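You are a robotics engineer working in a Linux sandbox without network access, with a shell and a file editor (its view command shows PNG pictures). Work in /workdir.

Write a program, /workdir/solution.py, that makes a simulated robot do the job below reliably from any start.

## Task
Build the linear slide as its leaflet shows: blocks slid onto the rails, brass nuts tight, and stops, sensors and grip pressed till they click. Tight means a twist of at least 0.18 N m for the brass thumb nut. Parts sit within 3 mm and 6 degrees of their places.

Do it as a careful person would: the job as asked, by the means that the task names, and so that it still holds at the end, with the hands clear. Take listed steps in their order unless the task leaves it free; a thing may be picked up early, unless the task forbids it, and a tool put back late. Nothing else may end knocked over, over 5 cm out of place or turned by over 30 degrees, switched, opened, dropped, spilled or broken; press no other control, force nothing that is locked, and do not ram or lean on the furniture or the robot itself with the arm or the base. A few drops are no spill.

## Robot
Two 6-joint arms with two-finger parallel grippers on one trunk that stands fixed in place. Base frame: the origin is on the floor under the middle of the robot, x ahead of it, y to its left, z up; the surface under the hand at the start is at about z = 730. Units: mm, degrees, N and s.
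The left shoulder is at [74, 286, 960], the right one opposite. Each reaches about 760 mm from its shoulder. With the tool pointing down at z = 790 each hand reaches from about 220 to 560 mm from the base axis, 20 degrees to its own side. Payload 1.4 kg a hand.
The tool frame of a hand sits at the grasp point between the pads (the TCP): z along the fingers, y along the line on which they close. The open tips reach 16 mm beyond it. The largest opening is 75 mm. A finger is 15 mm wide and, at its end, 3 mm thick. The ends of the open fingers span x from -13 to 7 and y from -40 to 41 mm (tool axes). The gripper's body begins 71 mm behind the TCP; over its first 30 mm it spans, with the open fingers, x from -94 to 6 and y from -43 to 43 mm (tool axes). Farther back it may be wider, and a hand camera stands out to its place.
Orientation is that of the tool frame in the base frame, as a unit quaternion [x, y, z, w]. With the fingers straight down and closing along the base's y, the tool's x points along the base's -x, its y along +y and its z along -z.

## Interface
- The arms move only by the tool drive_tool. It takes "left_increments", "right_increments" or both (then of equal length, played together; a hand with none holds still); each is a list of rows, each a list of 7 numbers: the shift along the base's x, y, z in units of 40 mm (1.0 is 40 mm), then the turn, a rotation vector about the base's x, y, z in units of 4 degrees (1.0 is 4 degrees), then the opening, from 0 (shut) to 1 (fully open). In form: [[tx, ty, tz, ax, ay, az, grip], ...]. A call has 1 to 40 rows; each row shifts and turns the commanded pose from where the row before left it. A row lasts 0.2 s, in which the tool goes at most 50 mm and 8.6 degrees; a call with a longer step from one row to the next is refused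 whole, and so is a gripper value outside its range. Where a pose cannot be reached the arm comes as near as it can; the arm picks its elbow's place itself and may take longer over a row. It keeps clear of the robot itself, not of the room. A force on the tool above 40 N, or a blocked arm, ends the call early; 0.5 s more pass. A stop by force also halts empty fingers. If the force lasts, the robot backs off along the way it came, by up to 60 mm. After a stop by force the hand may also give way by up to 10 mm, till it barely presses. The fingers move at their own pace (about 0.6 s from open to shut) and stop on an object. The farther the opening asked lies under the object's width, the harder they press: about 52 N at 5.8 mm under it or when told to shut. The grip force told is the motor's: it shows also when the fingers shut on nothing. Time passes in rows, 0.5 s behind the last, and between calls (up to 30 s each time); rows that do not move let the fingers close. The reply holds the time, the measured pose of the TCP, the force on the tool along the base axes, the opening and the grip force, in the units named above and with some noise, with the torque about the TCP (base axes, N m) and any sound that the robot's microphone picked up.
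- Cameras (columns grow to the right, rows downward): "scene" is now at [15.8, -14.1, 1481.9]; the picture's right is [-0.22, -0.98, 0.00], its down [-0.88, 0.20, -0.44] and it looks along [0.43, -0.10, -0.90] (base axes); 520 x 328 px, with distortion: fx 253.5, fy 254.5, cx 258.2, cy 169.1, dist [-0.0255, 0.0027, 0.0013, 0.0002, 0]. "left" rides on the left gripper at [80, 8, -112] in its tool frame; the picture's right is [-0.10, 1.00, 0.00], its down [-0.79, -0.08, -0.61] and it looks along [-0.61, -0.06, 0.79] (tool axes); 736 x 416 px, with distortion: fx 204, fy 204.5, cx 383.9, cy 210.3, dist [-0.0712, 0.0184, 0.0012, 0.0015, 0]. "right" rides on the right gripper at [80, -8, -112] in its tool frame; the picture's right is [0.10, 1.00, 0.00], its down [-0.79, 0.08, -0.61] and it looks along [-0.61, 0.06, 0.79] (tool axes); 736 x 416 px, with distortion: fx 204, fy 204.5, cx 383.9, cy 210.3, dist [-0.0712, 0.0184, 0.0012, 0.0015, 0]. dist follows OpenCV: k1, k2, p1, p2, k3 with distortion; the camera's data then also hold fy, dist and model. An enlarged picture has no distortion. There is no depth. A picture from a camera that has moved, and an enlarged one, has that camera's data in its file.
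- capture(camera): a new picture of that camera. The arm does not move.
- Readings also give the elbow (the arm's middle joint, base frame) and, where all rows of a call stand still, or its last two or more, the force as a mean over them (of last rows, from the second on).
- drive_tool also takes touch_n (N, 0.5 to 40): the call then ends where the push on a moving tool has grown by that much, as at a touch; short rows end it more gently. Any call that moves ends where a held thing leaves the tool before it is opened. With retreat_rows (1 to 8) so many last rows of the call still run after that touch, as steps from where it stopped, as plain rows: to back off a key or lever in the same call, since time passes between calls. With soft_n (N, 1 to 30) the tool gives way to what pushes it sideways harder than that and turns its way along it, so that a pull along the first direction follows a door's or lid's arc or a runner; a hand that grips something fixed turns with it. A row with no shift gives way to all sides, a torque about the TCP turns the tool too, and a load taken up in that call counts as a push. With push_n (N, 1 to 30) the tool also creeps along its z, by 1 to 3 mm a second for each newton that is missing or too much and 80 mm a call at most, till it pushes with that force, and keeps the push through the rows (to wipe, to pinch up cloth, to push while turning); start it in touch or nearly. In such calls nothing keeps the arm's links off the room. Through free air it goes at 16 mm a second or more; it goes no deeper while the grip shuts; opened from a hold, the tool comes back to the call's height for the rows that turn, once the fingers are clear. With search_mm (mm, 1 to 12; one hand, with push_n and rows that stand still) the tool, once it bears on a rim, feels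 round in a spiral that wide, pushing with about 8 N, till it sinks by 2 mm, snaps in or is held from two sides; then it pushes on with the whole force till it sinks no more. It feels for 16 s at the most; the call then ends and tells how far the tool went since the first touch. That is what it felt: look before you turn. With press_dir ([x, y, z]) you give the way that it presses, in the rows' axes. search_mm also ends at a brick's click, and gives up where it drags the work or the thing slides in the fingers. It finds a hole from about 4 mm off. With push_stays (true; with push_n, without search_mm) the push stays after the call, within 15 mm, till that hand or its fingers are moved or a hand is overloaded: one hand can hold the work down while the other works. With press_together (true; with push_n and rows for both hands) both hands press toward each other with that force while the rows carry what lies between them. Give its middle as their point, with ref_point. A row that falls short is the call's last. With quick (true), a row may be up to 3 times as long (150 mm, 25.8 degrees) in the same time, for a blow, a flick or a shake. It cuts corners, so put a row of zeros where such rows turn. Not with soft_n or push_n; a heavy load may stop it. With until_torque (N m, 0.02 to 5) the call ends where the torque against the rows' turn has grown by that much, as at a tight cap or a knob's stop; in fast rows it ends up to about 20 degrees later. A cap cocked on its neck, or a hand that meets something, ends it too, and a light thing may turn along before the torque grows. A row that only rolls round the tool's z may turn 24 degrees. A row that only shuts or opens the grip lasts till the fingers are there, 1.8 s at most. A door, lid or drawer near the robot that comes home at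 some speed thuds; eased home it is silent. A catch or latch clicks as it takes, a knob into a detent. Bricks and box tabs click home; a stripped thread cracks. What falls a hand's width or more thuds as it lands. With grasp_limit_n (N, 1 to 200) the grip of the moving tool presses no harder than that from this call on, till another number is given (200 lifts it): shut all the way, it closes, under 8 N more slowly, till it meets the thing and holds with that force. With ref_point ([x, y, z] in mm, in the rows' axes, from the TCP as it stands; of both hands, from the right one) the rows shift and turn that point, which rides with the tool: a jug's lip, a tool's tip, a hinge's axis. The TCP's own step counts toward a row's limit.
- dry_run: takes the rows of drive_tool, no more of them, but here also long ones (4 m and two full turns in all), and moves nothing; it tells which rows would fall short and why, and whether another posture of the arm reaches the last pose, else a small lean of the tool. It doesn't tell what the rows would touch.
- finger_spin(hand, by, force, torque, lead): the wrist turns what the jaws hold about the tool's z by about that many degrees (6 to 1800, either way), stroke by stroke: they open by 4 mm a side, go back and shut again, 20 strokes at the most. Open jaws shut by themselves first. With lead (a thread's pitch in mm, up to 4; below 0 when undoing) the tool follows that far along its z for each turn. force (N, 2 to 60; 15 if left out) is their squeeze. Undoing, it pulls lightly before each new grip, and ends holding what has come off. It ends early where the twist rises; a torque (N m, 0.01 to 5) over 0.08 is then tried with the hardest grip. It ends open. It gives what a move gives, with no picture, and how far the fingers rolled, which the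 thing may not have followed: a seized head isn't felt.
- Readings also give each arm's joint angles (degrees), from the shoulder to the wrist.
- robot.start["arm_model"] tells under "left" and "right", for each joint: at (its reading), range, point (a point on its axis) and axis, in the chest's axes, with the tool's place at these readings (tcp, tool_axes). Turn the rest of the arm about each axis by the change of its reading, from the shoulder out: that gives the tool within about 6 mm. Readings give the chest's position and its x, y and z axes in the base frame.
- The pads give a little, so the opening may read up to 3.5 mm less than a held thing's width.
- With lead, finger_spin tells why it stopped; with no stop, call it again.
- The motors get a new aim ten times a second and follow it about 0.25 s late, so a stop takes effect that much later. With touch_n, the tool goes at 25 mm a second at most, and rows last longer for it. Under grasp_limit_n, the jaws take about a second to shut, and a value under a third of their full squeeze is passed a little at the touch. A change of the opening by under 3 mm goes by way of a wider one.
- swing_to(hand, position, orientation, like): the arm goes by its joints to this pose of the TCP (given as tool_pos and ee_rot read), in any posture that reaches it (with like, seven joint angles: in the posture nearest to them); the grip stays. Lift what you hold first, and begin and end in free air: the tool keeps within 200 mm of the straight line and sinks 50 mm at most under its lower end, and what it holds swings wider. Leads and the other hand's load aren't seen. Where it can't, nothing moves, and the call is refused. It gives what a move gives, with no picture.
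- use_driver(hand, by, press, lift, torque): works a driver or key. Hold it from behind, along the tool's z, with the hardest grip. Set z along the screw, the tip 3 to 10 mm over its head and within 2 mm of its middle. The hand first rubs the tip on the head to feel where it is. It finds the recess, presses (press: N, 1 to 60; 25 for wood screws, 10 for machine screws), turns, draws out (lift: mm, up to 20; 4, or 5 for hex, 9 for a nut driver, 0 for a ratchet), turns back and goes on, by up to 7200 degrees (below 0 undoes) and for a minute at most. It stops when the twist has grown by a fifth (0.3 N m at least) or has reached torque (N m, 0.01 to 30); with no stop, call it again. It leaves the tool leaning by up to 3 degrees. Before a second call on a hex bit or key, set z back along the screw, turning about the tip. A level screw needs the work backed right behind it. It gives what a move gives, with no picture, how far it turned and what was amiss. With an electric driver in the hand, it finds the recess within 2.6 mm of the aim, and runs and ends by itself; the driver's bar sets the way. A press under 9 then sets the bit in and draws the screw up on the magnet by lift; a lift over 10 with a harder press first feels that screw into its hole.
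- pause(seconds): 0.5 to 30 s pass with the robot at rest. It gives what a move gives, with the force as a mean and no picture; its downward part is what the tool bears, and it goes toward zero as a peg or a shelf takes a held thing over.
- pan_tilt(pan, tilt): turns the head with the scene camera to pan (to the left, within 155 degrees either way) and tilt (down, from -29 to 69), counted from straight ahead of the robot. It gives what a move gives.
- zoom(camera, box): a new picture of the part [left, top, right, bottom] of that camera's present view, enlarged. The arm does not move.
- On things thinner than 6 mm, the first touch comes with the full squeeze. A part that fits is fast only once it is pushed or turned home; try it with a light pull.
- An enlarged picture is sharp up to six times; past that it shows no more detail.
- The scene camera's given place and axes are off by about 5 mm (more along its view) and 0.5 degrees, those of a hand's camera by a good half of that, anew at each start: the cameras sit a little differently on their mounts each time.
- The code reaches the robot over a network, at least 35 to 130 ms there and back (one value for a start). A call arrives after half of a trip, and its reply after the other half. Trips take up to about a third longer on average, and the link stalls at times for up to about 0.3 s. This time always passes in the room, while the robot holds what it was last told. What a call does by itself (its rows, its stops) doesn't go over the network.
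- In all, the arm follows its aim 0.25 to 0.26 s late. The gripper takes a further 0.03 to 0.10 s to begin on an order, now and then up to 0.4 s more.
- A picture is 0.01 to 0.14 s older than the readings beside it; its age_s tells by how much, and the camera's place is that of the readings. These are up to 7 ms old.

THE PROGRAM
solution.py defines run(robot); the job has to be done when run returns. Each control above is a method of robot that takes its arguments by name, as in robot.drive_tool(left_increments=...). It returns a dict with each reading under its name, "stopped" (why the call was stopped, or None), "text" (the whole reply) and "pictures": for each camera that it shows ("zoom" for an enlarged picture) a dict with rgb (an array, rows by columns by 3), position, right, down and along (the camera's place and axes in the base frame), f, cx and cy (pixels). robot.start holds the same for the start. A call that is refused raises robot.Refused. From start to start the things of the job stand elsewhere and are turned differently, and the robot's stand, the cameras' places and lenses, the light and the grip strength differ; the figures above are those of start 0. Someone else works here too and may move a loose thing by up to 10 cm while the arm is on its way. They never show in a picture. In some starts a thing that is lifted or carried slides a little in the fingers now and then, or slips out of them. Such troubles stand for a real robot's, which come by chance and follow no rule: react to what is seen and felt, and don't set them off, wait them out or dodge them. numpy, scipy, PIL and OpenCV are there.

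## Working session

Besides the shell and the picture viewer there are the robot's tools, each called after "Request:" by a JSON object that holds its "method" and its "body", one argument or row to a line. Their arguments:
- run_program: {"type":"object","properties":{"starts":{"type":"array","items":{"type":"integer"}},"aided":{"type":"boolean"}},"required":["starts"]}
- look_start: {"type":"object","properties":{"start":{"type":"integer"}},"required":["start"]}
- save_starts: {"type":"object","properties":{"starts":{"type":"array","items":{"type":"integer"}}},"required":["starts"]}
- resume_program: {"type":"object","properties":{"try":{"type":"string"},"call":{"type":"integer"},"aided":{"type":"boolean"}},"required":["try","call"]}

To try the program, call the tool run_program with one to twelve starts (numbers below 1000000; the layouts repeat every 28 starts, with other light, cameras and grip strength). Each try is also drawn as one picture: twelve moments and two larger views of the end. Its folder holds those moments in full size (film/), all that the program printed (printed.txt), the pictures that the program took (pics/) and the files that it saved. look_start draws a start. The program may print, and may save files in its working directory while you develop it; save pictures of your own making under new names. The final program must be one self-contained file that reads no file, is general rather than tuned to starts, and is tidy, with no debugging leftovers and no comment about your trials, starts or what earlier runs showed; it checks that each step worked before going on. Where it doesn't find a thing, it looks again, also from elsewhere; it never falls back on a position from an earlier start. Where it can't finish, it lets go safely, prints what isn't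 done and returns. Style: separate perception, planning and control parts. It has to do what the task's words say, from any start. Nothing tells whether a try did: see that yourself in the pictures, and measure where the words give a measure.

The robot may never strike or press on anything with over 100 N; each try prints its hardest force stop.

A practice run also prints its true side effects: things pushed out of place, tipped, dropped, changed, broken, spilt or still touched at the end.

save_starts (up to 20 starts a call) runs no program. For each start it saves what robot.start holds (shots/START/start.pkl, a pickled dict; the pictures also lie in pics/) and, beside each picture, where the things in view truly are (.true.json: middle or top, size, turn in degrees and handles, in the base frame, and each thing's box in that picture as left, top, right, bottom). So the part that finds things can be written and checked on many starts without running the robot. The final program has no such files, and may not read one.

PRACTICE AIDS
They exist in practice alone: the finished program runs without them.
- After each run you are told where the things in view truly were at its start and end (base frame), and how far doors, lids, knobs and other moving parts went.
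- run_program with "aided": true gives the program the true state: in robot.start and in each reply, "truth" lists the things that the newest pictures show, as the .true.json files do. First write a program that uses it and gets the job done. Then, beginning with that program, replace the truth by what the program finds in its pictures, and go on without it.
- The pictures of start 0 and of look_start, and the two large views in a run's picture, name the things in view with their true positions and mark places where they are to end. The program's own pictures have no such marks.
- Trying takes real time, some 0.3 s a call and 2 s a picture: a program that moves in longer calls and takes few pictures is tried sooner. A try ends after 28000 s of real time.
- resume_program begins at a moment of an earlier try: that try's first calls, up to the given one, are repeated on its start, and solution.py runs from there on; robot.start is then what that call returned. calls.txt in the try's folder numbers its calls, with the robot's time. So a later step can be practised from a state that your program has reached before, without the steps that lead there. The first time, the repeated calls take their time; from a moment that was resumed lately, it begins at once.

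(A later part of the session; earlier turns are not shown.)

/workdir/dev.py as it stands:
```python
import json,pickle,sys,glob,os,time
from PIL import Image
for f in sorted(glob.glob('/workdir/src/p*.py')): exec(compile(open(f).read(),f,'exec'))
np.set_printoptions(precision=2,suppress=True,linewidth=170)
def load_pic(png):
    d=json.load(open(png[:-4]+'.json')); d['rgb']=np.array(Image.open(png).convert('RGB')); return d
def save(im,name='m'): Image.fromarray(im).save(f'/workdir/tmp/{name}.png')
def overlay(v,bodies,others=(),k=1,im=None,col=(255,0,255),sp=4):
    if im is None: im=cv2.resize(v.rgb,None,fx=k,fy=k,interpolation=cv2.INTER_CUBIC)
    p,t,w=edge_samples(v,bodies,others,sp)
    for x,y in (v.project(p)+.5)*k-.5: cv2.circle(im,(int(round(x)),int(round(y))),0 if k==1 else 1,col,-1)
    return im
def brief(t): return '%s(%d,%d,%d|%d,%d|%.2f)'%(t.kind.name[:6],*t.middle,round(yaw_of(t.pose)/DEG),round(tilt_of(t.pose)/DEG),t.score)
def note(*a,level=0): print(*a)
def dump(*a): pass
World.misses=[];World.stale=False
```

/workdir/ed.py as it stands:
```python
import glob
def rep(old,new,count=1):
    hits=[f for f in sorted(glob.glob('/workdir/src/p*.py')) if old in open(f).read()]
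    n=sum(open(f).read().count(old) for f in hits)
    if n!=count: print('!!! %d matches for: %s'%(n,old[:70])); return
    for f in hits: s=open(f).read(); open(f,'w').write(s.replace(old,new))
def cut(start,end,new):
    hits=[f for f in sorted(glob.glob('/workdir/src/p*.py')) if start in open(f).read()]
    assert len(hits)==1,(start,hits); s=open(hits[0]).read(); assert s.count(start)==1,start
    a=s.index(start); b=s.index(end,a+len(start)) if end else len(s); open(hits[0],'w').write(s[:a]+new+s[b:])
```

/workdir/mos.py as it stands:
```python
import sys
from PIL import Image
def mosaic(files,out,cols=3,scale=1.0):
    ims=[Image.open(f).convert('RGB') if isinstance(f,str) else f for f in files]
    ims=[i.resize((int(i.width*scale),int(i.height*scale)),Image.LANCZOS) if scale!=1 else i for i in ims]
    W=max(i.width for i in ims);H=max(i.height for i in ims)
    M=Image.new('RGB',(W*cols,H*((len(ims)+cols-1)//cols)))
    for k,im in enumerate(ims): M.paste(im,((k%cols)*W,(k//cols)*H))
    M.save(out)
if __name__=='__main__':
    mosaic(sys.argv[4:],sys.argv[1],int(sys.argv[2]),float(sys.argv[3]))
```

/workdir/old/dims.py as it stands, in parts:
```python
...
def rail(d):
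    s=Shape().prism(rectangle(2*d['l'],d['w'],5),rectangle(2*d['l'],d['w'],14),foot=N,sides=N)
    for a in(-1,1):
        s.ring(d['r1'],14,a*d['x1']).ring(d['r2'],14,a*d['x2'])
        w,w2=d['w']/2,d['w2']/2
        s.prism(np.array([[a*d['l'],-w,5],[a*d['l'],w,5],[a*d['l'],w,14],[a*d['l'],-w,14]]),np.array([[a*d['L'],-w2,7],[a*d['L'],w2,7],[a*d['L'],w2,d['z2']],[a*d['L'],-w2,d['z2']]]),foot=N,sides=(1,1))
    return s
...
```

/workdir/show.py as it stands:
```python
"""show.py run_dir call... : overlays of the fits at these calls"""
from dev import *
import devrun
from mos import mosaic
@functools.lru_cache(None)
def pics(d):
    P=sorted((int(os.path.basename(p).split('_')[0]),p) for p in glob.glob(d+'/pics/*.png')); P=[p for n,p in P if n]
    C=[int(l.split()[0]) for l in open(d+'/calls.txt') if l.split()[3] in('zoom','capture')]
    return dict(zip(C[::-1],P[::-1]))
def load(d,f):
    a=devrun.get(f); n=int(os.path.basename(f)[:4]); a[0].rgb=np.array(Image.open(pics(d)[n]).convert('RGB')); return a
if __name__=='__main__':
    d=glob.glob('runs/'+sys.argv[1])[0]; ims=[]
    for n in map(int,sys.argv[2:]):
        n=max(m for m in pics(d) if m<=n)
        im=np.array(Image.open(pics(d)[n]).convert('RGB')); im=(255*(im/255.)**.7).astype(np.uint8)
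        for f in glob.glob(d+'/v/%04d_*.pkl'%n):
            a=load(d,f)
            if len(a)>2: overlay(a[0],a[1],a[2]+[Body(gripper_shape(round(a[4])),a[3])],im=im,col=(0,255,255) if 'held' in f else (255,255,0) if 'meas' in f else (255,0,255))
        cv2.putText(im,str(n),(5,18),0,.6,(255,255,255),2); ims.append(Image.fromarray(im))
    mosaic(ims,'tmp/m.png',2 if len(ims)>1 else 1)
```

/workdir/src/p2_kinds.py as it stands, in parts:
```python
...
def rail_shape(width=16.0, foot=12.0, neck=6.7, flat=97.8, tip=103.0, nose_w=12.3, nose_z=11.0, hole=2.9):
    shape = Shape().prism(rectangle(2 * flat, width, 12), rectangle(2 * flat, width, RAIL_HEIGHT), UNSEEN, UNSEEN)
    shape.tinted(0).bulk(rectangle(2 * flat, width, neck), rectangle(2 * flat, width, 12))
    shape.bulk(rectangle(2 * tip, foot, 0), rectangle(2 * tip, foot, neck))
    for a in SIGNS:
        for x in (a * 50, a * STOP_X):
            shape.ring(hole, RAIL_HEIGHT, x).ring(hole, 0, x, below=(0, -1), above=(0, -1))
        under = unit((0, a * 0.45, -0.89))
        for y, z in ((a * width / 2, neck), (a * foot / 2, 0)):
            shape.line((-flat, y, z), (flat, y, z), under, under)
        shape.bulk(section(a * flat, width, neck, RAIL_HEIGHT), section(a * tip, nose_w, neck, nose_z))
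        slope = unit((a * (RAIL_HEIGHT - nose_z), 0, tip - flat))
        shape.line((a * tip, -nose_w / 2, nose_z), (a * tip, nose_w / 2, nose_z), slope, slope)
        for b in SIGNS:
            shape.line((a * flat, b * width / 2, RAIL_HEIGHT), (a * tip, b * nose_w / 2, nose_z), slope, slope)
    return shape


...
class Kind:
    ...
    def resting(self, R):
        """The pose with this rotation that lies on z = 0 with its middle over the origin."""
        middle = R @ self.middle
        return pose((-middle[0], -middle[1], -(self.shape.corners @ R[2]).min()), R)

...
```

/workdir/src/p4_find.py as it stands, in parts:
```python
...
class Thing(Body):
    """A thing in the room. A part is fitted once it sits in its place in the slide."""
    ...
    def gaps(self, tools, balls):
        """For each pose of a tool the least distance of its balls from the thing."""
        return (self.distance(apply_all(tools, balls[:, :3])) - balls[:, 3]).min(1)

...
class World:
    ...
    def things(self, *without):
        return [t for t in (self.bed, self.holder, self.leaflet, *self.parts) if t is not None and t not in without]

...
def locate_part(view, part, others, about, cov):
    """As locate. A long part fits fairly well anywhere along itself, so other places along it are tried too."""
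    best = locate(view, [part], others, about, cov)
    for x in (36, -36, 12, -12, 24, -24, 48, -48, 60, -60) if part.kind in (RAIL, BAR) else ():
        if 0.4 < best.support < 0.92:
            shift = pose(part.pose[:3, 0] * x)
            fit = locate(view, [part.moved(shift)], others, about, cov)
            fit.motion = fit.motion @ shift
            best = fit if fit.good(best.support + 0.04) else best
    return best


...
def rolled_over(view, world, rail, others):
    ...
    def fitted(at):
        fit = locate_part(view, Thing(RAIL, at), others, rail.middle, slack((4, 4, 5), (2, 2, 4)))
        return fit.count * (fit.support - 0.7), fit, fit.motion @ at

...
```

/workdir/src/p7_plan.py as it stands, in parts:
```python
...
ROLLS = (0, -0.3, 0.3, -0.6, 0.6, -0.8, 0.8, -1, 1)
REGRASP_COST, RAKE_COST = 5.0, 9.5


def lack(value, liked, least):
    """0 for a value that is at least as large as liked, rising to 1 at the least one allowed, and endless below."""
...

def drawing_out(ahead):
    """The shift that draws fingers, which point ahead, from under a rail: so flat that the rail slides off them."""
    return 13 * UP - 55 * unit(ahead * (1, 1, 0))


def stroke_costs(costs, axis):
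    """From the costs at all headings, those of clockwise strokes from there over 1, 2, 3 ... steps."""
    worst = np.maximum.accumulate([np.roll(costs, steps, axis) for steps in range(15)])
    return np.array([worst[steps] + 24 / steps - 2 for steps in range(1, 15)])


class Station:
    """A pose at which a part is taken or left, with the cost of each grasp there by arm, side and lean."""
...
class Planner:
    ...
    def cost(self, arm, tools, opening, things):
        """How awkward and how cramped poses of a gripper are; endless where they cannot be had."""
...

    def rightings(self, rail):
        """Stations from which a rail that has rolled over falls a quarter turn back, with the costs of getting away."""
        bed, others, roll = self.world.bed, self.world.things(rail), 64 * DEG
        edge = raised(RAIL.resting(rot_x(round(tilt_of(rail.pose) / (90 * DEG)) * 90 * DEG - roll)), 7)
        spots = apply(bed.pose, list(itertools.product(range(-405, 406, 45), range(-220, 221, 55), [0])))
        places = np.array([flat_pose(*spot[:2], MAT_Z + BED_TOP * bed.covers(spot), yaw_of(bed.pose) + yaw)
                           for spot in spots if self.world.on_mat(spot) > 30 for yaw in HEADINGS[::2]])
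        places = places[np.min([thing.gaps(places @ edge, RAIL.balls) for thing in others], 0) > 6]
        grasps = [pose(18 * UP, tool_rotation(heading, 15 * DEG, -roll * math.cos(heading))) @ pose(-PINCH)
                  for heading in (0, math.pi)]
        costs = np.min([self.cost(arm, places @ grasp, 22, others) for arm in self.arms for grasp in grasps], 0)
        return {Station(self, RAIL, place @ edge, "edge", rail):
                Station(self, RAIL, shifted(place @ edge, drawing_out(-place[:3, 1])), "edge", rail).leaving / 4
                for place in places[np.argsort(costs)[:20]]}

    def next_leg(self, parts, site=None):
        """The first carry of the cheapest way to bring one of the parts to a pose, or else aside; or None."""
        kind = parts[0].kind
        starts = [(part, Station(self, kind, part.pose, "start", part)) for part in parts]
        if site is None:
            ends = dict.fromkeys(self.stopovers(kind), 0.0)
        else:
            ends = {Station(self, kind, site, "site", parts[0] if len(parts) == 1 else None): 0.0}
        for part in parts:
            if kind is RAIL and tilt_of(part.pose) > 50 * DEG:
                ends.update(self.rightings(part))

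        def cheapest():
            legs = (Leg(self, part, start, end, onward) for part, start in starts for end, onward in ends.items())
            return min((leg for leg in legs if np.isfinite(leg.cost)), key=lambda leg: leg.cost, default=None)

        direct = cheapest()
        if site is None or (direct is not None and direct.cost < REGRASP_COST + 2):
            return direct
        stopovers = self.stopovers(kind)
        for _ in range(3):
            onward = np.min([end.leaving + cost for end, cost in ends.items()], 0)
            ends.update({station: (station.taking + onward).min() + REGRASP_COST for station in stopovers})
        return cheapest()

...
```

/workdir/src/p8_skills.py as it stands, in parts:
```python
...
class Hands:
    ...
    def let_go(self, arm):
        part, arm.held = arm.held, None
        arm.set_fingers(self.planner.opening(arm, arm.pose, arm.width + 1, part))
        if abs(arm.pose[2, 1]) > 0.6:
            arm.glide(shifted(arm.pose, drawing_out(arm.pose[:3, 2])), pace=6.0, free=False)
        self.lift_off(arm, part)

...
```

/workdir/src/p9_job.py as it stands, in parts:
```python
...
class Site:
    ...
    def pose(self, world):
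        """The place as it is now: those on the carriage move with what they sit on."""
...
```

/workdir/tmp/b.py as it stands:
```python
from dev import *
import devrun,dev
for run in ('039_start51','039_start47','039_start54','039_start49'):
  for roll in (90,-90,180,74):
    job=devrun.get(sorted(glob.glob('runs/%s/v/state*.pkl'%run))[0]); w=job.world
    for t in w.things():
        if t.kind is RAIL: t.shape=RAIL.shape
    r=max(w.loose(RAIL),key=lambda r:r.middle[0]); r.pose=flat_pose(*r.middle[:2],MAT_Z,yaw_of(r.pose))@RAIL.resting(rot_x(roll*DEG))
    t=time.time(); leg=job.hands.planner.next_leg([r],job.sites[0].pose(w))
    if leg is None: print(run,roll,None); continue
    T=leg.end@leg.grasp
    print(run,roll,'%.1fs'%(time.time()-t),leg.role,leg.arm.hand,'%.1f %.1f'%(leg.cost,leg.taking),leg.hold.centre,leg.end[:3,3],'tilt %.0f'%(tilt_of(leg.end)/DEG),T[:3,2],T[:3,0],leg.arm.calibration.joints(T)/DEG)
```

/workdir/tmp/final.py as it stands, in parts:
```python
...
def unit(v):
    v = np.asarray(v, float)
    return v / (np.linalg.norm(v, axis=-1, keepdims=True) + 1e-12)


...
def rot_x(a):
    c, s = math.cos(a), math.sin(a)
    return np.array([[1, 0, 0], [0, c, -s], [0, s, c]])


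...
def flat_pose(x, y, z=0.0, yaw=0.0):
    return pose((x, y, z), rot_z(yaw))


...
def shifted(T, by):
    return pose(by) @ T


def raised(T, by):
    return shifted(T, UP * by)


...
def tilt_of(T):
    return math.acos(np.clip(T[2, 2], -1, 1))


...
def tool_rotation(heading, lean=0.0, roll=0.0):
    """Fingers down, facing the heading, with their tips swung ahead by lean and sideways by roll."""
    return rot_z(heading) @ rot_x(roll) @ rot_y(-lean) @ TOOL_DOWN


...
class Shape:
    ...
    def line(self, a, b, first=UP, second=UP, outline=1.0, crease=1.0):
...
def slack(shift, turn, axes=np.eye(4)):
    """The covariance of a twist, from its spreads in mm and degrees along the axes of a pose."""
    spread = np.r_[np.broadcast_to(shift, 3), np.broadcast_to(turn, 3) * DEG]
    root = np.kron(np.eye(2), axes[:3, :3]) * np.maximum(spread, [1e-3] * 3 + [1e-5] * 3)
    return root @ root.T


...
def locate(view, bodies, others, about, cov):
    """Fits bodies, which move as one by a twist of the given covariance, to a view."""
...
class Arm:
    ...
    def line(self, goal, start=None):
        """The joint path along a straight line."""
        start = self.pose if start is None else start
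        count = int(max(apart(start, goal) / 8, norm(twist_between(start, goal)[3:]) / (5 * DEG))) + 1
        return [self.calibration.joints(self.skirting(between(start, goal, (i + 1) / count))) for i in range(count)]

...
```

Request:
{"method": "resume_program", "body": {
  "try": "039_start51",
  "call": 40
}}

```text
start 51: the program ran to its end; ended at 841 s after 320 calls; force stops 0; side effects: none; picture: runs/040_start51/film.png
truly, at the start (base frame, mm): slide bed middle [405.0, -22.0, 742.0], turned -90.0 degrees; slide rail middle [273.0, -78.0, 737.0], turned -94.0 degrees; slide rail middle [191.0, -48.0, 737.0], turned -98.0 degrees; runner block middle [555.0, -297.0, 751.0], turned 10.0 degrees; runner block middle [482.0, -372.0, 751.0], turned 123.0 degrees; runner block middle [469.0, -290.0, 751.0], turned -83.0 degrees; runner block middle [400.0, -309.0, 751.0], turned -2.0 degrees; slide table middle [480.0, 324.0, 748.0], turned -36.0 degrees; white scale bar middle [292.0, 381.0, 737.0], turned -165.0 degrees; brass thumb nut middle [223.0, -300.0, 737.0], turned -95.0 degrees; red end stop middle [249.0, -293.0, 749.0], turned -35.0 degrees; brass thumb nut middle [180.0, -233.0, 737.0], turned -78.0 degrees; red end stop middle [261.0, -244.0, 749.0], turned 171.0 degrees; brass thumb nut middle [278.0, -366.0, 737.0], turned 108.0 degrees; red end stop middle [177.0, -184.0, 749.0], turned -112.0 degrees; brass thumb nut middle [419.0, -376.0, 737.0], turned -102.0 degrees
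truly, at the end (base frame, mm): slide bed middle [405.0, -22.0, 742.0], turned -90.0 degrees; slide rail middle [430.0, 111.0, 752.0], turned 4.0 degrees; slide rail middle [441.0, -22.0, 751.0], turned -90.0 degrees; runner block middle [555.0, -297.0, 751.0], turned 10.0 degrees; runner block middle [482.0, -372.0, 751.0], turned 123.0 degrees; runner block middle [469.0, -290.0, 751.0], turned -83.0 degrees; runner block middle [400.0, -309.0, 751.0], turned -2.0 degrees; slide table middle [480.0, 324.0, 748.0], turned -36.0 degrees; white scale bar middle [292.0, 381.0, 737.0], turned -165.0 degrees; brass thumb nut middle [223.0, -300.0, 737.0], turned -95.0 degrees; red end stop middle [249.0, -293.0, 749.0], turned -35.0 degrees; brass thumb nut middle [180.0, -233.0, 737.0], turned -78.0 degrees; red end stop middle [261.0, -244.0, 749.0], turned 171.0 degrees; brass thumb nut middle [278.0, -366.0, 737.0], turned 108.0 degrees; red end stop middle [177.0, -184.0, 749.0], turned -112.0 degrees; brass thumb nut middle [419.0, -376.0, 737.0], turned -102.0 degrees
{}; exec(open('/workdir/tmp/hook.py').read(),g); return g['hook'](job)
                                                              ~~~~~~~~~^^^^^
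  File "<string>", line 4, in hook
  File "/workdir/src/p9_job.py", line 318, in persist
    if action():
       ~~~~~~^^
  File "/workdir/src/p9_job.py", line 292, in advance
    self.fit(empty[0])
    ~~~~~~~~^^^^^^^^^^
  File "/workdir/src/p9_job.py", line 244, in fit
    self.bring(site)
    ~~~~~~~~~~^^^^^^
  File "/workdir/src/p9_job.py", line 142, in bring
    hands.pick(leg)
    ~~~~~~~~~~^^^^^
  File "/workdir/src/p8_skills.py", line 50, in pick
    raise Lost(part, "is not where it was seen")
dev.Lost: the rail is not where it was seen

calls 360 sim 841 real 836
```

```bash
cd /workdir && ./L 040_start51 0 400 'LEG|TROUBLE|RAKE|closed|down|held' | cut -c1-170; python show.py 040_start51 60 70 80 90 100 110
```

```text
40 0 LEG rail(411,-61,750|89,0|0.85) left site cost 1.1 hold [0. 0. 11.] y head -91 -90 lean 15 15 [447.05 -24.68 744.]
48 69 TROUBLE the rail lies otherwise than it seemed
49 74 LEG rail(409,-60,751|-91,180|0.85) right edge cost 6.5 hold [0. 0. 0.] y head 89 120 lean 15 7 [461. 107.13 764.33]
63 115 closed 11.30 12
67 122 held rail 0.90 301 [0.42 0.0 0.7] [0.5 -0.9 -0.1]
69 125 down [-0.7 -0.3 0.5]
72 131 LEG rail(465,109,752|-60,90|0.85) left edge cost 4.9 hold [0. 5.5 7.] z head -60 -120 lean 20 9 [462.98 -158.2 753.63]
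79 156 TROUBLE the rail is not where it was seen
81 160 RAKE rail(498,38,737|-59,90|0.80) None
81 160 RAKE rail(197,-50,737|81,0|0.84) [54.39 -8.17 0.]
87 201 TROUBLE the rail is not where it was seen
89 204 RAKE rail(498,38,737|-59,90|0.80) None
89 204 RAKE rail(197,-46,737|81,0|0.92) [54.35 -8.46 0.]
108 252 TROUBLE the rail did not go where it was pushed
110 254 RAKE rail(498,38,737|-59,90|0.80) None
110 254 RAKE rail(211,-54,737|83,0|0.97) [34.73 -4.31 0.]
123 285 LEG rail(238,-57,737|83,0|0.97) right site cost 1.2 hold [0. 0. 11.] y head 83 90 lean 10 10 [447.05 -24.68 744.]
136 312 closed 15.50 16
140 317 held rail 0.99 197 [-1.08 -0.2 -0.0] [-0. -0.3 0.0]
142 319 held rail 0.99 186 [-0.02 0.0 -0.0] [0. 0.0 -0.0]
150 329 held rail 0.99 180 [-0. -0.03 0.] [-0.0 -0.4 0.0]
153 332 RAKE rail(498,38,737|-59,90|0.80) None
165 348 TROUBLE found no way to bring the rail to its place
165 348 LEG rail(458,104,751|121,0|0.93) left site cost 3.8 hold [-20. 0. 11.] y head -59 -90 lean 5 5 [375.05 -24.46 744.]
176 377 TROUBLE the rail lies otherwise than it seemed
177 382 LEG rail(458,109,752|-59,74|0.93) right edge cost 7.7 hold [20. 5.5 7.] z head -59 -0 lean 5 2 [411.45 107.36 753.6]
190 412 closed 13.70 14
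194 420 held rail 0.93 214 [-0.17 0.0 -1.0] [-0.0 4.3 -0.6]
196 424 down [-4.74 2.25 5.3]
199 430 LEG rail(406,112,751|-178,0|0.93) right site cost 1.5 hold [0. 0. 11.] y head 2 90 lean 25 25 [375.05 -24.46 744.]
202 434 TROUBLE the rail lies otherwise than it seemed
203 438 LEG rail(376,125,753|-4,94|0.93) right ground cost 15.2 hold [-20. 5.5 7.] z head 176 90 lean -10 -10 [267. 0. 738.]
206 453 TROUBLE the rail is not where it was seen
208 458 LEG rail(407,124,752|176,90|0.83) right edge cost 7.8 hold [20. 5.5 7.] z head -4 -0 lean 25 11 [411.45 107.36 753.6]
218 505 closed 13.70 14
222 512 held rail 0.83 120 [0.24 0.2 0.2] [0.0 -0.8 0.3]
224 516 down [2.58 -1.7 1.01]
227 521 LEG rail(414,108,751|180,0|0.83) left site cost 1.9 hold [0. 0. 11.] y head -0 -90 lean 5 5 [375.05 -24.46 744.]
232 533 TROUBLE the rail lies otherwise than it seemed
233 538 LEG rail(378,119,752|0,86|0.83) right edge cost 6.1 hold [20. 5.5 7.] z head -0 -0 lean 15 7 [411.45 107.36 753.6]
243 575 closed 13.90 14
247 582 held rail 0.83 180 [-0.55 0.5 -1.7] [-0.0 3.6 -1.]
249 586 down [2.07 -2.47 0.6]
252 592 LEG rail(413,107,751|180,0|0.83) left site cost 3.1 hold [0. 0. 11.] y head -0 -90 lean 30 30 [375.05 -24.46 744.]
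259 608 TROUBLE the rail is not where it was seen
273 619 LEG rail(438,107,751|174,90|0.90) right edge cost 7.7 hold [0. 5.5 7.] z head -6 30 lean 35 15 [357.85 62.94 753.6]
288 672 closed 13.40 14
292 679 held rail 0.94 182 [0.19 0.0 -0.3] [0.1 0.5 -0.1]
294 683 down [1.34 1.21 0.9]
297 688 LEG rail(357,66,751|-150,0|0.90) right site cost 1.0 hold [0. 0. 11.] y head 30 90 lean 10 10 [375.05 -24.46 744.]
300 694 TROUBLE the rail lies otherwise than it seemed
301 699 LEG rail(353,73,752|30,75|0.90) right edge cost 6.6 hold [20. 5.5 7.] z head 30 -0 lean 25 11 [411.45 107.36 753.6]
310 722 closed 13.70 14
314 728 held rail 0.94 187 [1.6 0.1 -0.69] [-0.1 -0.5 -0.3]
316 732 down [0.23 0.57 0.6]
319 738 LEG rail(411,110,751|180,0|0.90) left site cost 4.1 hold [20. 0. 11.] y head -0 -90 lean 25 25 [375.05 -24.46 744.]
324 750 TROUBLE the rail lies otherwise than it seemed
325 755 LEG rail(401,120,753|179,91|0.90) right edge cost 7.6 hold [20. 5.5 7.] z head -1 -0 lean 21 9 [411.45 107.36 753.6]
337 799 closed 13.90 14
341 806 held rail 0.90 207 [-0.52 0.3 -1.3] [-0.1 2.9 -1.1]
343 810 down [-0.15 -0.66 1.4]
346 816 LEG rail(411,109,751|-180,0|0.90) right site cost 4.2 hold [20. 0. 11.] y head 0 90 lean 20 20 [375.05 -24.46 744.]
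354 828 TROUBLE could not bring the right hand to its place
355 830 LEG rail(416,120,752|174,10|0.90) left site cost 4.5 hold [-20. 0. 11.] y head -6 -90 lean -6 -5 [375.05 -24.46 744.]
360 841 TROUBLE the rail is not where it was seen
```

View /workdir/tmp/m.png

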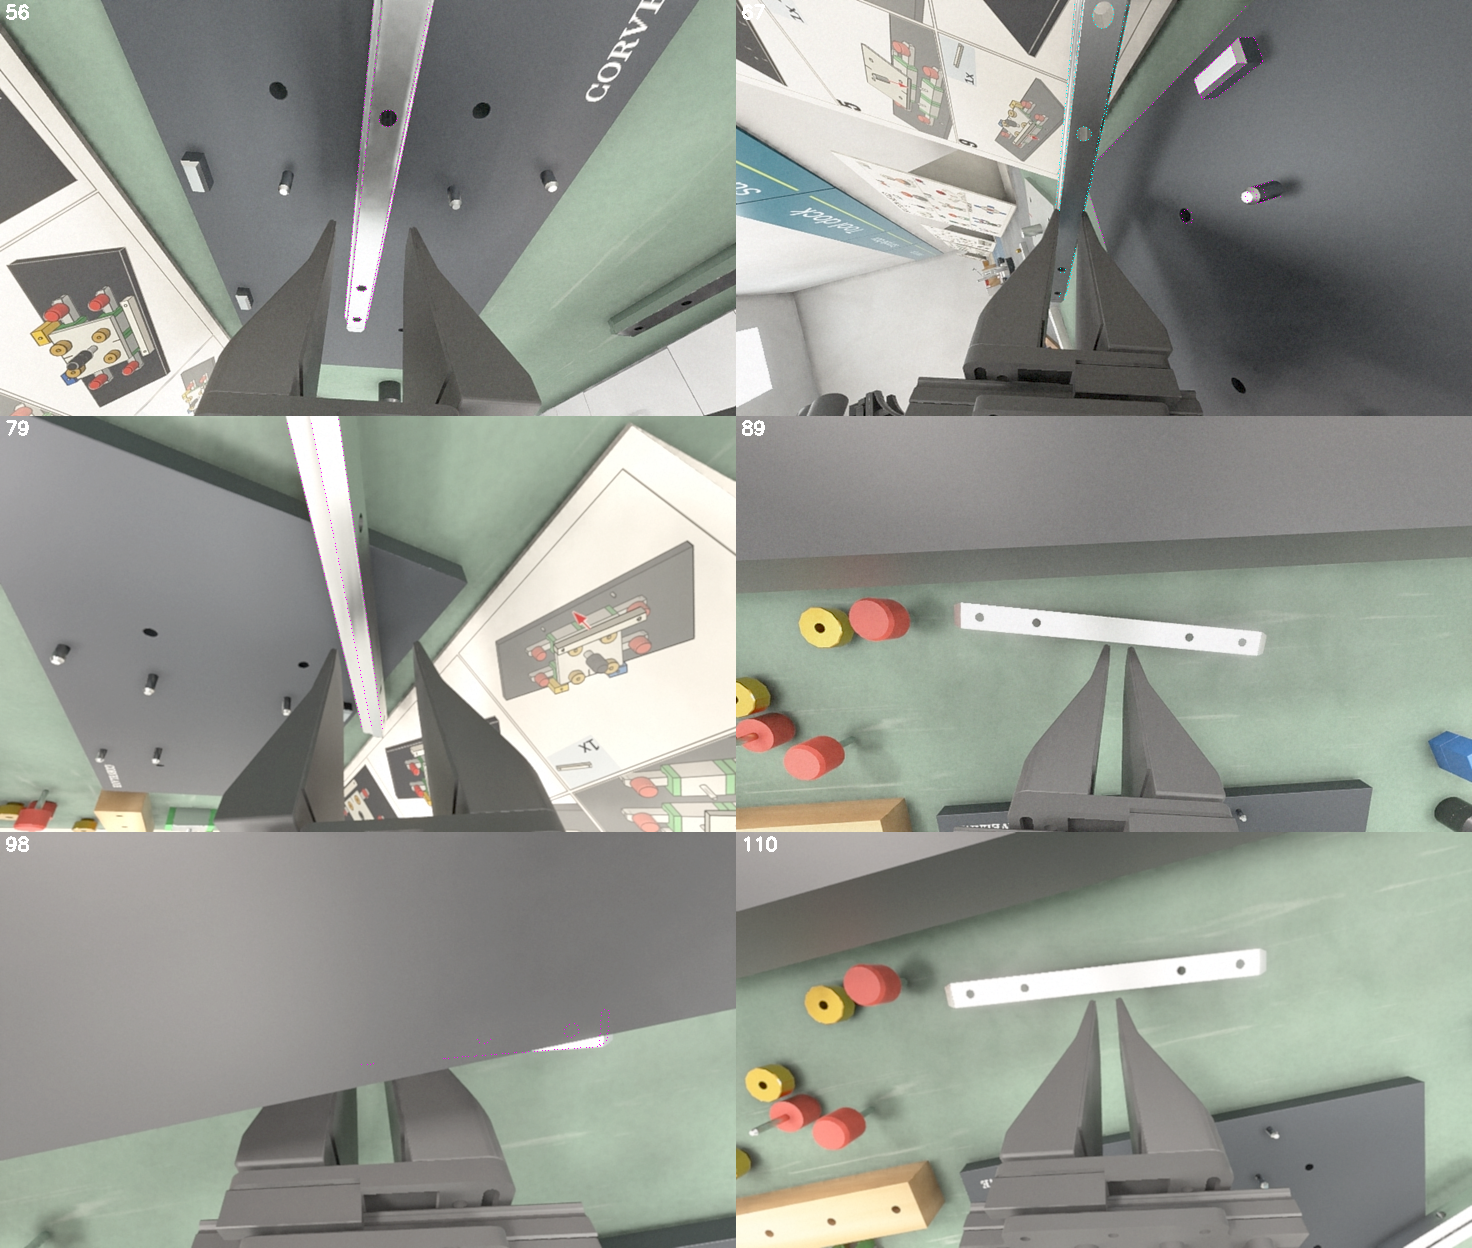

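```bash
cd /workdir && cat > tmp/e.py <<'E'
from ed import *
cut('''    def rightings(''','''    def next_leg(''','''    def rightings(self, rail):
        """Stations from which a rail that has rolled over falls a quarter turn back, with the costs of getting away.

        The rail is set across the bed's rim, so that the finger under it has room to open.
        """
        bed, others, roll = self.world.bed, self.world.things(rail), 66 * DEG
        edge = raised(RAIL.resting(rot_x(round(tilt_of(rail.pose) / (90 * DEG)) * 90 * DEG - roll)), 1)
        rim = [(x, y) for x in np.linspace(-143, 143, 13) for y in np.linspace(-63, 63, 7)
               if abs(x) > 140 or abs(y) > 60]
        places = np.array([bed.pose @ flat_pose(*spot, BED_TOP, yaw) for spot in rim for yaw in HEADINGS])
        for thing in others:
            places = places[thing.gaps(raised(places @ edge, 6), RAIL.balls) > 6]
        grasps = [pose((a * 40, 0, 12), tool_rotation(heading, 5 * DEG, -roll * math.cos(heading))) @ pose(-PINCH)
                  for heading in (0, math.pi) for a in SIGNS]
        costs = [self.cost(arm, places @ grasp, 22, others) for arm in self.arms for grasp in grasps]
        return {Station(self, RAIL, place @ edge, "edge", rail):
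                Station(self, RAIL, shifted(place @ edge, place[:3, 1] * DRAW_OUT), "edge", rail).leaving / 4
                for place in places[np.unique(np.argsort(costs)[:, :3])]}

''')
cut('''def drawing_out(''','''def stroke_costs(''','')
rep('''REGRASP_COST, RAKE_COST = 5.0, 9.5
''','''REGRASP_COST, RAKE_COST = 5.0, 9.5
# How far fingers that have opened over and under a part are drawn back before they rise.
DRAW_OUT = 22.0
''')
rep('''shifted(arm.pose, drawing_out(arm.pose[:3, 2]))''','''shifted(arm.pose, -DRAW_OUT * unit(arm.pose[:3, 2] * (1, 1, 0)))''')
rep('''        fit = locate_part(view, Thing(RAIL, at), others, rail.middle, slack((4, 4, 5), (2, 2, 4)))''',
'''        fit = locate(view, [Thing(RAIL, at)], others, rail.middle, slack((4, 4, 5), (2, 2, 4)))''')
rep('''    for x in (36, -36, 12, -12, 24, -24, 48, -48, 60, -60) if part.kind in (RAIL, BAR) else ():''',
'''    holes_show = abs(unit(view.pose[:3, 3] - part.middle) @ part.pose[:3, 2]) > 0.3
    for x in (36, -36, 12, -12, 24, -24, 48, -48, 60, -60) if part.kind in (RAIL, BAR) and holes_show else ():''')
rep('''            shape.line((a * flat, b * width / 2, RAIL_HEIGHT), (a * tip, b * nose_w / 2, nose_z), slope, slope)
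''','''            shape.line((a * flat, b * width / 2, RAIL_HEIGHT), (a * tip, b * nose_w / 2, nose_z), slope, slope)
            shape.line((b * tip, a * nose_w / 2, 0), (b * tip, a * nose_w / 2, nose_z), under, under, 2, 2)
''')
E
./P tmp/e.py; ./P tmp/b.py
```

```text
039_start51 90 4.8s edge left 7.0 0.9 [-40.    5.5   7. ] [ 346.88 -164.62  747.44] tilt 24 [-0.02 -0.92 -0.39] [ 0.99  0.02 -0.11] [ -55.77   55.44   33.4  -150.97  -32.82  -98.04]
039_start51 -90 6.0s edge right 10.8 1.0 [40.   5.5  7. ] [348.04 -27.22 747.44] tilt 24 [ 0.09  0.91 -0.41] [-1.    0.08 -0.04] [  21.18   49.04   51.09 -145.56   55.88  -50.34]
039_start51 180 6.8s edge left 8.9 1.8 [-40.   0.   0.] [ 345.97 -161.19  758.  ] tilt 114 [-0.02 -0.92 -0.39] [ 0.99  0.02 -0.11] [ -55.71   54.93   33.91 -150.94  -32.88  -98.07]
039_start51 74 4.8s edge left 7.5 1.4 [-40.    5.5   7. ] [ 346.88 -164.62  747.44] tilt 24 [-0.02 -0.92 -0.39] [ 0.99  0.02 -0.11] [ -55.77   55.44   33.4  -150.97  -32.82  -98.04]
039_start47 90 9.3s edge left 7.5 1.2 [-40.    5.5   7. ] [ 432.62 -154.83  747.44] tilt 24 [ 0.29 -0.88 -0.37] [ 0.91  0.37 -0.17] [ -54.47   61.96   16.48 -146.6   -17.46  -87.24]
039_start47 -90 5.2s edge right 6.9 1.1 [40.   5.5  7. ] [434.71 126.31 747.44] tilt 24 [ 0.34  0.86 -0.38] [-0.94  0.31 -0.14] [  39.73   57.84   25.68 -152.09   25.95  -66.83]
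039_start47 180 14.7s edge left 8.8 1.8 [-40.   0.   0.] [555.18 132.32 758.  ] tilt 114 [ 0.89 -0.22 -0.39] [-0.28 -0.95 -0.11] [  -9.76   56.95   31.51 -156.06   -4.74   80.64]
039_start47 74 9.7s edge left 8.2 1.4 [40.   5.5  7. ] [558.25 130.55 747.44] tilt 24 [ 0.74 -0.53 -0.41] [ 0.57  0.82 -0.04] [ -13.26   56.79   32.39 -154.31  -21.36  -98.48]
039_start54 90 6.0s edge left 6.9 1.0 [-40.    5.5   7. ] [ 439.28 -134.54  747.44] tilt 24 [ 0.26 -0.89 -0.38] [ 0.93  0.33 -0.14] [ -49.13   58.93   23.9  -148.26  -24.59  -95.11]
039_start54 -90 5.4s edge right 6.8 1.0 [40.   5.5  7. ] [407.76  96.72 747.44] tilt 24 [ 0.5   0.77 -0.4 ] [-0.85  0.52 -0.07] [  46.44   55.85   35.95 -158.84   10.06  -78.32]
039_start54 180 10.9s edge left 8.6 1.9 [-40.   0.   0.] [ 441.77 -154.51  758.  ] tilt 114 [ 0.58 -0.71 -0.39] [-0.8  -0.59 -0.11] [ -47.83   59.95   20.47 -147.29   -4.61   78.5 ]
039_start54 74 9.3s edge left 7.6 1.7 [-40.    5.5   7. ] [ 439.28 -134.54  747.44] tilt 24 [ 0.26 -0.89 -0.38] [ 0.93  0.33 -0.14] [ -49.13   58.93   23.9  -148.26  -24.59  -95.11]
039_start49 90 7.5s edge left 7.7 1.1 [40.   5.5  7. ] [390.09 177.58 747.44] tilt 24 [ 0.48  0.78 -0.39] [-0.87  0.48 -0.11] [-48.95  61.82   2.93 -29.8   61.08  44.24]
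039_start49 -90 5.4s edge right 6.7 0.9 [40.   5.5  7. ] [390.09 177.58 747.44] tilt 24 [ 0.48  0.78 -0.39] [-0.87  0.48 -0.11] [  52.69   58.8    24.93 -152.09    4.25  -82.69]
039_start49 180 10.1s edge right 8.6 1.8 [-40.   0.   0.] [389.15 174.16 758.  ] tilt 114 [ 0.48  0.78 -0.39] [-0.87  0.48 -0.11] [  52.62   58.3    25.45 -152.1     4.31  -82.67]
039_start49 74 7.7s edge left 8.2 1.6 [40.   5.5  7. ] [390.09 177.58 747.44] tilt 24 [ 0.48  0.78 -0.39] [-0.87  0.48 -0.11] [-48.95  61.82   2.93 -29.8   61.08  44.24]
```

Request:
{"method": "resume_program", "body": {
  "try": "039_start51",
  "call": 40
}}

```text
start 51: the program ran to its end; ended at 602 s after 298 calls; force stops 0; side effects: none; picture: runs/041_start51/film.png
truly, at the start (base frame, mm): slide bed middle [405.0, -22.0, 742.0], turned -90.0 degrees; slide rail middle [273.0, -78.0, 737.0], turned -94.0 degrees; slide rail middle [191.0, -48.0, 737.0], turned -98.0 degrees; runner block middle [555.0, -297.0, 751.0], turned 10.0 degrees; runner block middle [482.0, -372.0, 751.0], turned 123.0 degrees; runner block middle [469.0, -290.0, 751.0], turned -83.0 degrees; runner block middle [400.0, -309.0, 751.0], turned -2.0 degrees; slide table middle [480.0, 324.0, 748.0], turned -36.0 degrees; white scale bar middle [292.0, 381.0, 737.0], turned -165.0 degrees; brass thumb nut middle [223.0, -300.0, 737.0], turned -95.0 degrees; red end stop middle [249.0, -293.0, 749.0], turned -35.0 degrees; brass thumb nut middle [180.0, -233.0, 737.0], turned -78.0 degrees; red end stop middle [261.0, -244.0, 749.0], turned 171.0 degrees; brass thumb nut middle [278.0, -366.0, 737.0], turned 108.0 degrees; red end stop middle [177.0, -184.0, 749.0], turned -112.0 degrees; brass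 thumb nut middle [419.0, -376.0, 737.0], turned -102.0 degrees
truly, at the end (base frame, mm): slide bed middle [405.0, -22.0, 742.0], turned -90.0 degrees; slide rail middle [441.0, -22.0, 751.0], turned -90.0 degrees; slide rail middle [369.0, -22.0, 751.0], turned -90.0 degrees; runner block middle [555.0, -297.0, 751.0], turned 10.0 degrees; runner block middle [482.0, -372.0, 751.0], turned 123.0 degrees; runner block middle [469.0, -290.0, 751.0], turned -83.0 degrees; runner block middle [400.0, -309.0, 751.0], turned -2.0 degrees; slide table middle [480.0, 324.0, 748.0], turned -36.0 degrees; white scale bar middle [292.0, 381.0, 737.0], turned -165.0 degrees; brass thumb nut middle [223.0, -300.0, 737.0], turned -95.0 degrees; red end stop middle [249.0, -293.0, 749.0], turned -35.0 degrees; brass thumb nut middle [180.0, -233.0, 737.0], turned -78.0 degrees; red end stop middle [261.0, -244.0, 749.0], turned 171.0 degrees; brass thumb nut middle [278.0, -366.0, 737.0], turned 108.0 degrees; red end stop middle [177.0, -184.0, 749.0], turned -112.0 degrees; brass thumb nut middle [419.0, -376.0, 737.0], turned -102.0 degrees
step done rails
calls 338 sim 602 real 456
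```

```bash
cd /workdir && ./L 041_start51 0 400 'LEG|TROUBLE|RAKE|closed|down|held|search' | cut -c1-170
```

```text
40 0 LEG rail(411,-61,750|89,0|0.85) left site cost 1.1 hold [0. 0. 11.] y head -91 -90 lean 15 15 [447.05 -24.68 744.]
46 64 TROUBLE the rail lies otherwise than it seemed
47 66 LEG rail(409,-62,751|-91,179|0.85) right edge cost 9.3 hold [-40. 0. 0.] y head 89 165 lean 15 6 [346.81 112.45 758.]
59 94 closed 11.30 12
62 100 TROUBLE the rail slipped out of the fingers
64 102 search right []
76 119 LEG rail(416,81,751|129,90|0.90) left edge cost 7.0 hold [-40. 5.5 7.] z head -51 -165 lean 15 6 [346.88 -164.62 747.4]
90 151 closed 13.70 14
94 158 held rail 0.96 224 [0.02 -0.2 0.3] [-0.0 0.3 -0.1]
96 162 down [0.85 0.62 0.7]
99 166 LEG rail(348,-166,751|15,0|0.90) right site cost 1.0 hold [0. 0. 11.] y head 15 90 lean 15 15 [447.05 -24.68 744.]
104 179 TROUBLE the rail lies otherwise than it seemed
105 181 LEG rail(344,-164,752|15,178|0.90) left edge cost 9.5 hold [-40. 0. 11.] y head -165 180 lean 0 0 [347.63 -160.98 758.]
111 201 TROUBLE the rail lies otherwise than it seemed
112 203 LEG rail(346,-166,755|15,3|0.90) right site cost 3.0 hold [0. 0. 11.] y head 15 90 lean -3 -0 [447.05 -24.68 744.]
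117 215 TROUBLE the rail lies otherwise than it seemed
118 217 LEG rail(343,-165,754|15,176|0.90) left edge cost 11.8 hold [-40. 0. 11.] y head -165 -165 lean 12 4 [345.97 -161.19 758.]
128 243 TROUBLE could not bring the left hand to its place
129 244 LEG rail(344,-167,752|15,178|0.90) right edge cost 13.6 hold [-40. 0. 0.] y head 15 -0 lean 5 2 [348.39 88.39 758.]
143 275 closed 11.50 12
147 281 held rail 0.87 245 [-1.32 -0.3 1.3] [-0.2 -1.6 0.2]
149 285 down [1.32 -0.91 -0.1]
152 290 LEG rail(349,93,752|-1,90|0.90) left edge cost 7.0 hold [-40. 5.5 7.] z head -1 -165 lean 15 6 [346.88 -164.62 747.4]
157 305 TROUBLE the rail lies otherwise than it seemed
158 307 LEG rail(347,89,751|-179,75|0.90) left edge cost 9.1 hold [-40. 5.5 7.] z head 1 -165 lean 14 6 [346.88 -164.62 747.4]
161 316 TROUBLE the rail lies otherwise than it seemed
162 318 LEG rail(344,86,753|-180,91|0.90) right edge cost 9.5 hold [40. 5.5 7.] z head 0 -0 lean 6 2 [348.33 68.11 747.4]
174 343 closed 13.90 14
178 349 held rail 0.86 205 [-5.8 0.72 -2.3] [0.0 8.8 -1.2]
180 352 down [9.76 -2.57 -2.5]
183 357 LEG rail(358,68,751|180,0|0.90) right site cost 1.1 hold [0. 0. 11.] y head -0 90 lean 10 10 [447.05 -24.68 744.]
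186 362 TROUBLE the rail is not where it was seen
188 364 search right []
200 375 LEG rail(355,68,752|173,90|0.93) left edge cost 10.0 hold [-40. 5.5 7.] z head -7 -165 lean 15 6 [346.88 -164.62 747.4]
212 408 closed 13.40 14
216 416 held rail 0.83 227 [0.05 0.0 -0.2] [0.0 0.6 -0.0]
218 419 down [2.06 1.86 -0.2]
221 424 LEG rail(349,-165,751|15,0|0.93) right site cost 3.7 hold [0. 0. 11.] y head 15 90 lean 30 30 [447.05 -24.68 744.]
236 448 closed 15.50 16
237 450 TROUBLE the rail slipped out of the fingers
239 452 STOPPED stopped in row 1 (right hand): the held thing left the tool; the commanded pose is now the measured one [0.06 -7.6 -3.9 11.54 -0.0 0.0]
240 452 search right []
252 461 LEG rail(349,-160,751|15,0|0.96) left site cost 4.8 hold [0. 0. 11.] y head 15 -90 lean 25 25 [447.05 -24.68 744.]
272 497 closed 15.50 16
276 504 held rail 0.99 209 [0.14 -0.1 -0.0] [-0.0 0.0 -0.2]
278 505 held rail 1.00 207 [-0.01 -0.0 -0.1] [0.0 -0. -0.0]
284 511 held rail 1.00 195 [0.01 -0.0 -0.0] [-0.0 0.0 0.0]
287 515 held rail 1.00 183 [-0.02 -0.0 0.0] [0.0 0.0 0.0]
292 520 held rail 1.00 183 [-0.05 -0.0 0.0] [0.0 -0.7 0.0]
295 523 RAKE rail(197,-50,737|82,0|0.85) [54.4 -8.13 0.]
301 544 TROUBLE the rail is not where it was seen
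303 546 search right []
315 563 LEG rail(274,-60,737|83,0|0.97) right site cost 1.0 hold [0. 0. 11.] y head 83 90 lean 15 15 [375.05 -24.46 744.]
323 581 closed 15.50 16
327 586 held rail 0.99 194 [-0.6 -0.22 -0.1] [-0.0 -0.2 -0.0]
329 588 held rail 1.00 185 [0.01 -0.0 0.0] [-0.0 0.0 -0.0]
333 592 held rail 0.99 179 [-0.02 0.0 0.0] [-0.0 -0.0 -0.0]
```

```bash
cd /workdir && ls && ls tmp | head -50 && wc -l src/*.py && cat solution.py && cat tmp/hook.py
```

```text
J
L
N
P
T
__pycache__
b10.py
build.py
c1.py
c10.py
c11.py
c12.py
c13.py
c14.py
c15.py
c16.py
c17.py
c18.py
c19.py
c2.py
c20.py
c21.py
c22.py
c23.py
c24.py
c25.py
c25b.py
c26.py
c27.py
c28.py
c29.py
c3.py
c30.py
c31.py
c4.py
c5.py
c6.py
c7.py
c8.py
c9.py
crop.py
dev.py
devrun.py
e1.py
e2.py
e3.py
e4.py
e5.py
ed.py
exp.py
fitdims.py
mos.py
old
pics
plot.py
runs
shots
show.py
sol_dev.py
sol_nut.py
sol_nut2.py
solution.py
src
start0
tmp
tracept.py
why.py
a.py
a.txt
b.py
b.txt
c.py
cal.pkl
drill.off
dry.pkl
e.py
e30.py
e31.py
e32.py
e33.py
fast
final.py
groups.pkl
guard.pkl
hook.py
leaf.png
m.png
m1.png
n1.py
o0
o1
own.pkl
parts.png
resume.txt
worlds.pkl
   205 src/p0_head.py
   133 src/p1_shapes.py
   226 src/p2_kinds.py
   262 src/p3_view.py
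   482 src/p4_find.py
   358 src/p5_arm.py
   280 src/p6_eyes.py
   355 src/p7_plan.py
   393 src/p8_skills.py
   360 src/p9_job.py
  3054 total
import sys; sys.path.insert(0,'/workdir')
import dev,devrun,os,random,json
def again(p,r):
    job=devrun.get(p,r)
    for a,b in zip(job.steps,dev.leaflet()):
        for s,t in zip(a.sites,b.sites): s.place,s.depth=t.place,t.depth
    if os.path.exists('/workdir/tmp/hook.py'):
        g={}; exec(open('/workdir/tmp/hook.py').read(),g); return g['hook'](job)
    job.run()
def drill(robot,odds):
    """practice only: opens the fingers in mid-carry, to exercise the recovery"""
    rng=random.Random(str(robot.start['left_tool_pos'])+str(robot.start['pictures']['scene']['f'])); pick=dev.Hands.pick; last=[None]
    def p(s,leg):
        pick(s,leg)
        if last[0] is None and rng.random()<odds.get(leg.part.kind.name,0): leg.arm.robot.drop=(rng.uniform(0.1,0.85),leg.arm.width); last[0]=1
        elif leg.role=='site': last[0]=None
    dev.Hands.pick=p
def run(robot):
    f='/workdir/tmp/resume.txt'
    if os.path.exists('/workdir/tmp/fast'):
        dev.Hands.run_down=dev.Hands.slacken=dev.Hands.tighten=lambda s,nut:None
    if os.path.exists('/workdir/tmp/drill'): drill(robot,json.load(open('/workdir/tmp/drill')))
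    if robot.start['time']>0 and os.path.exists(f):
        p=open(f).read().strip(); devrun.go(robot,lambda r:again(p,r),int(p[-8:-4]))
    else: devrun.go(robot,dev.run)
import functools
def hook(job):
    step=next(s for s in job.steps if not s.done)
    job.persist(functools.partial(job.advance,step),9+2*len(step.sites)); job.withdraw(); print('step done',step.name)
```

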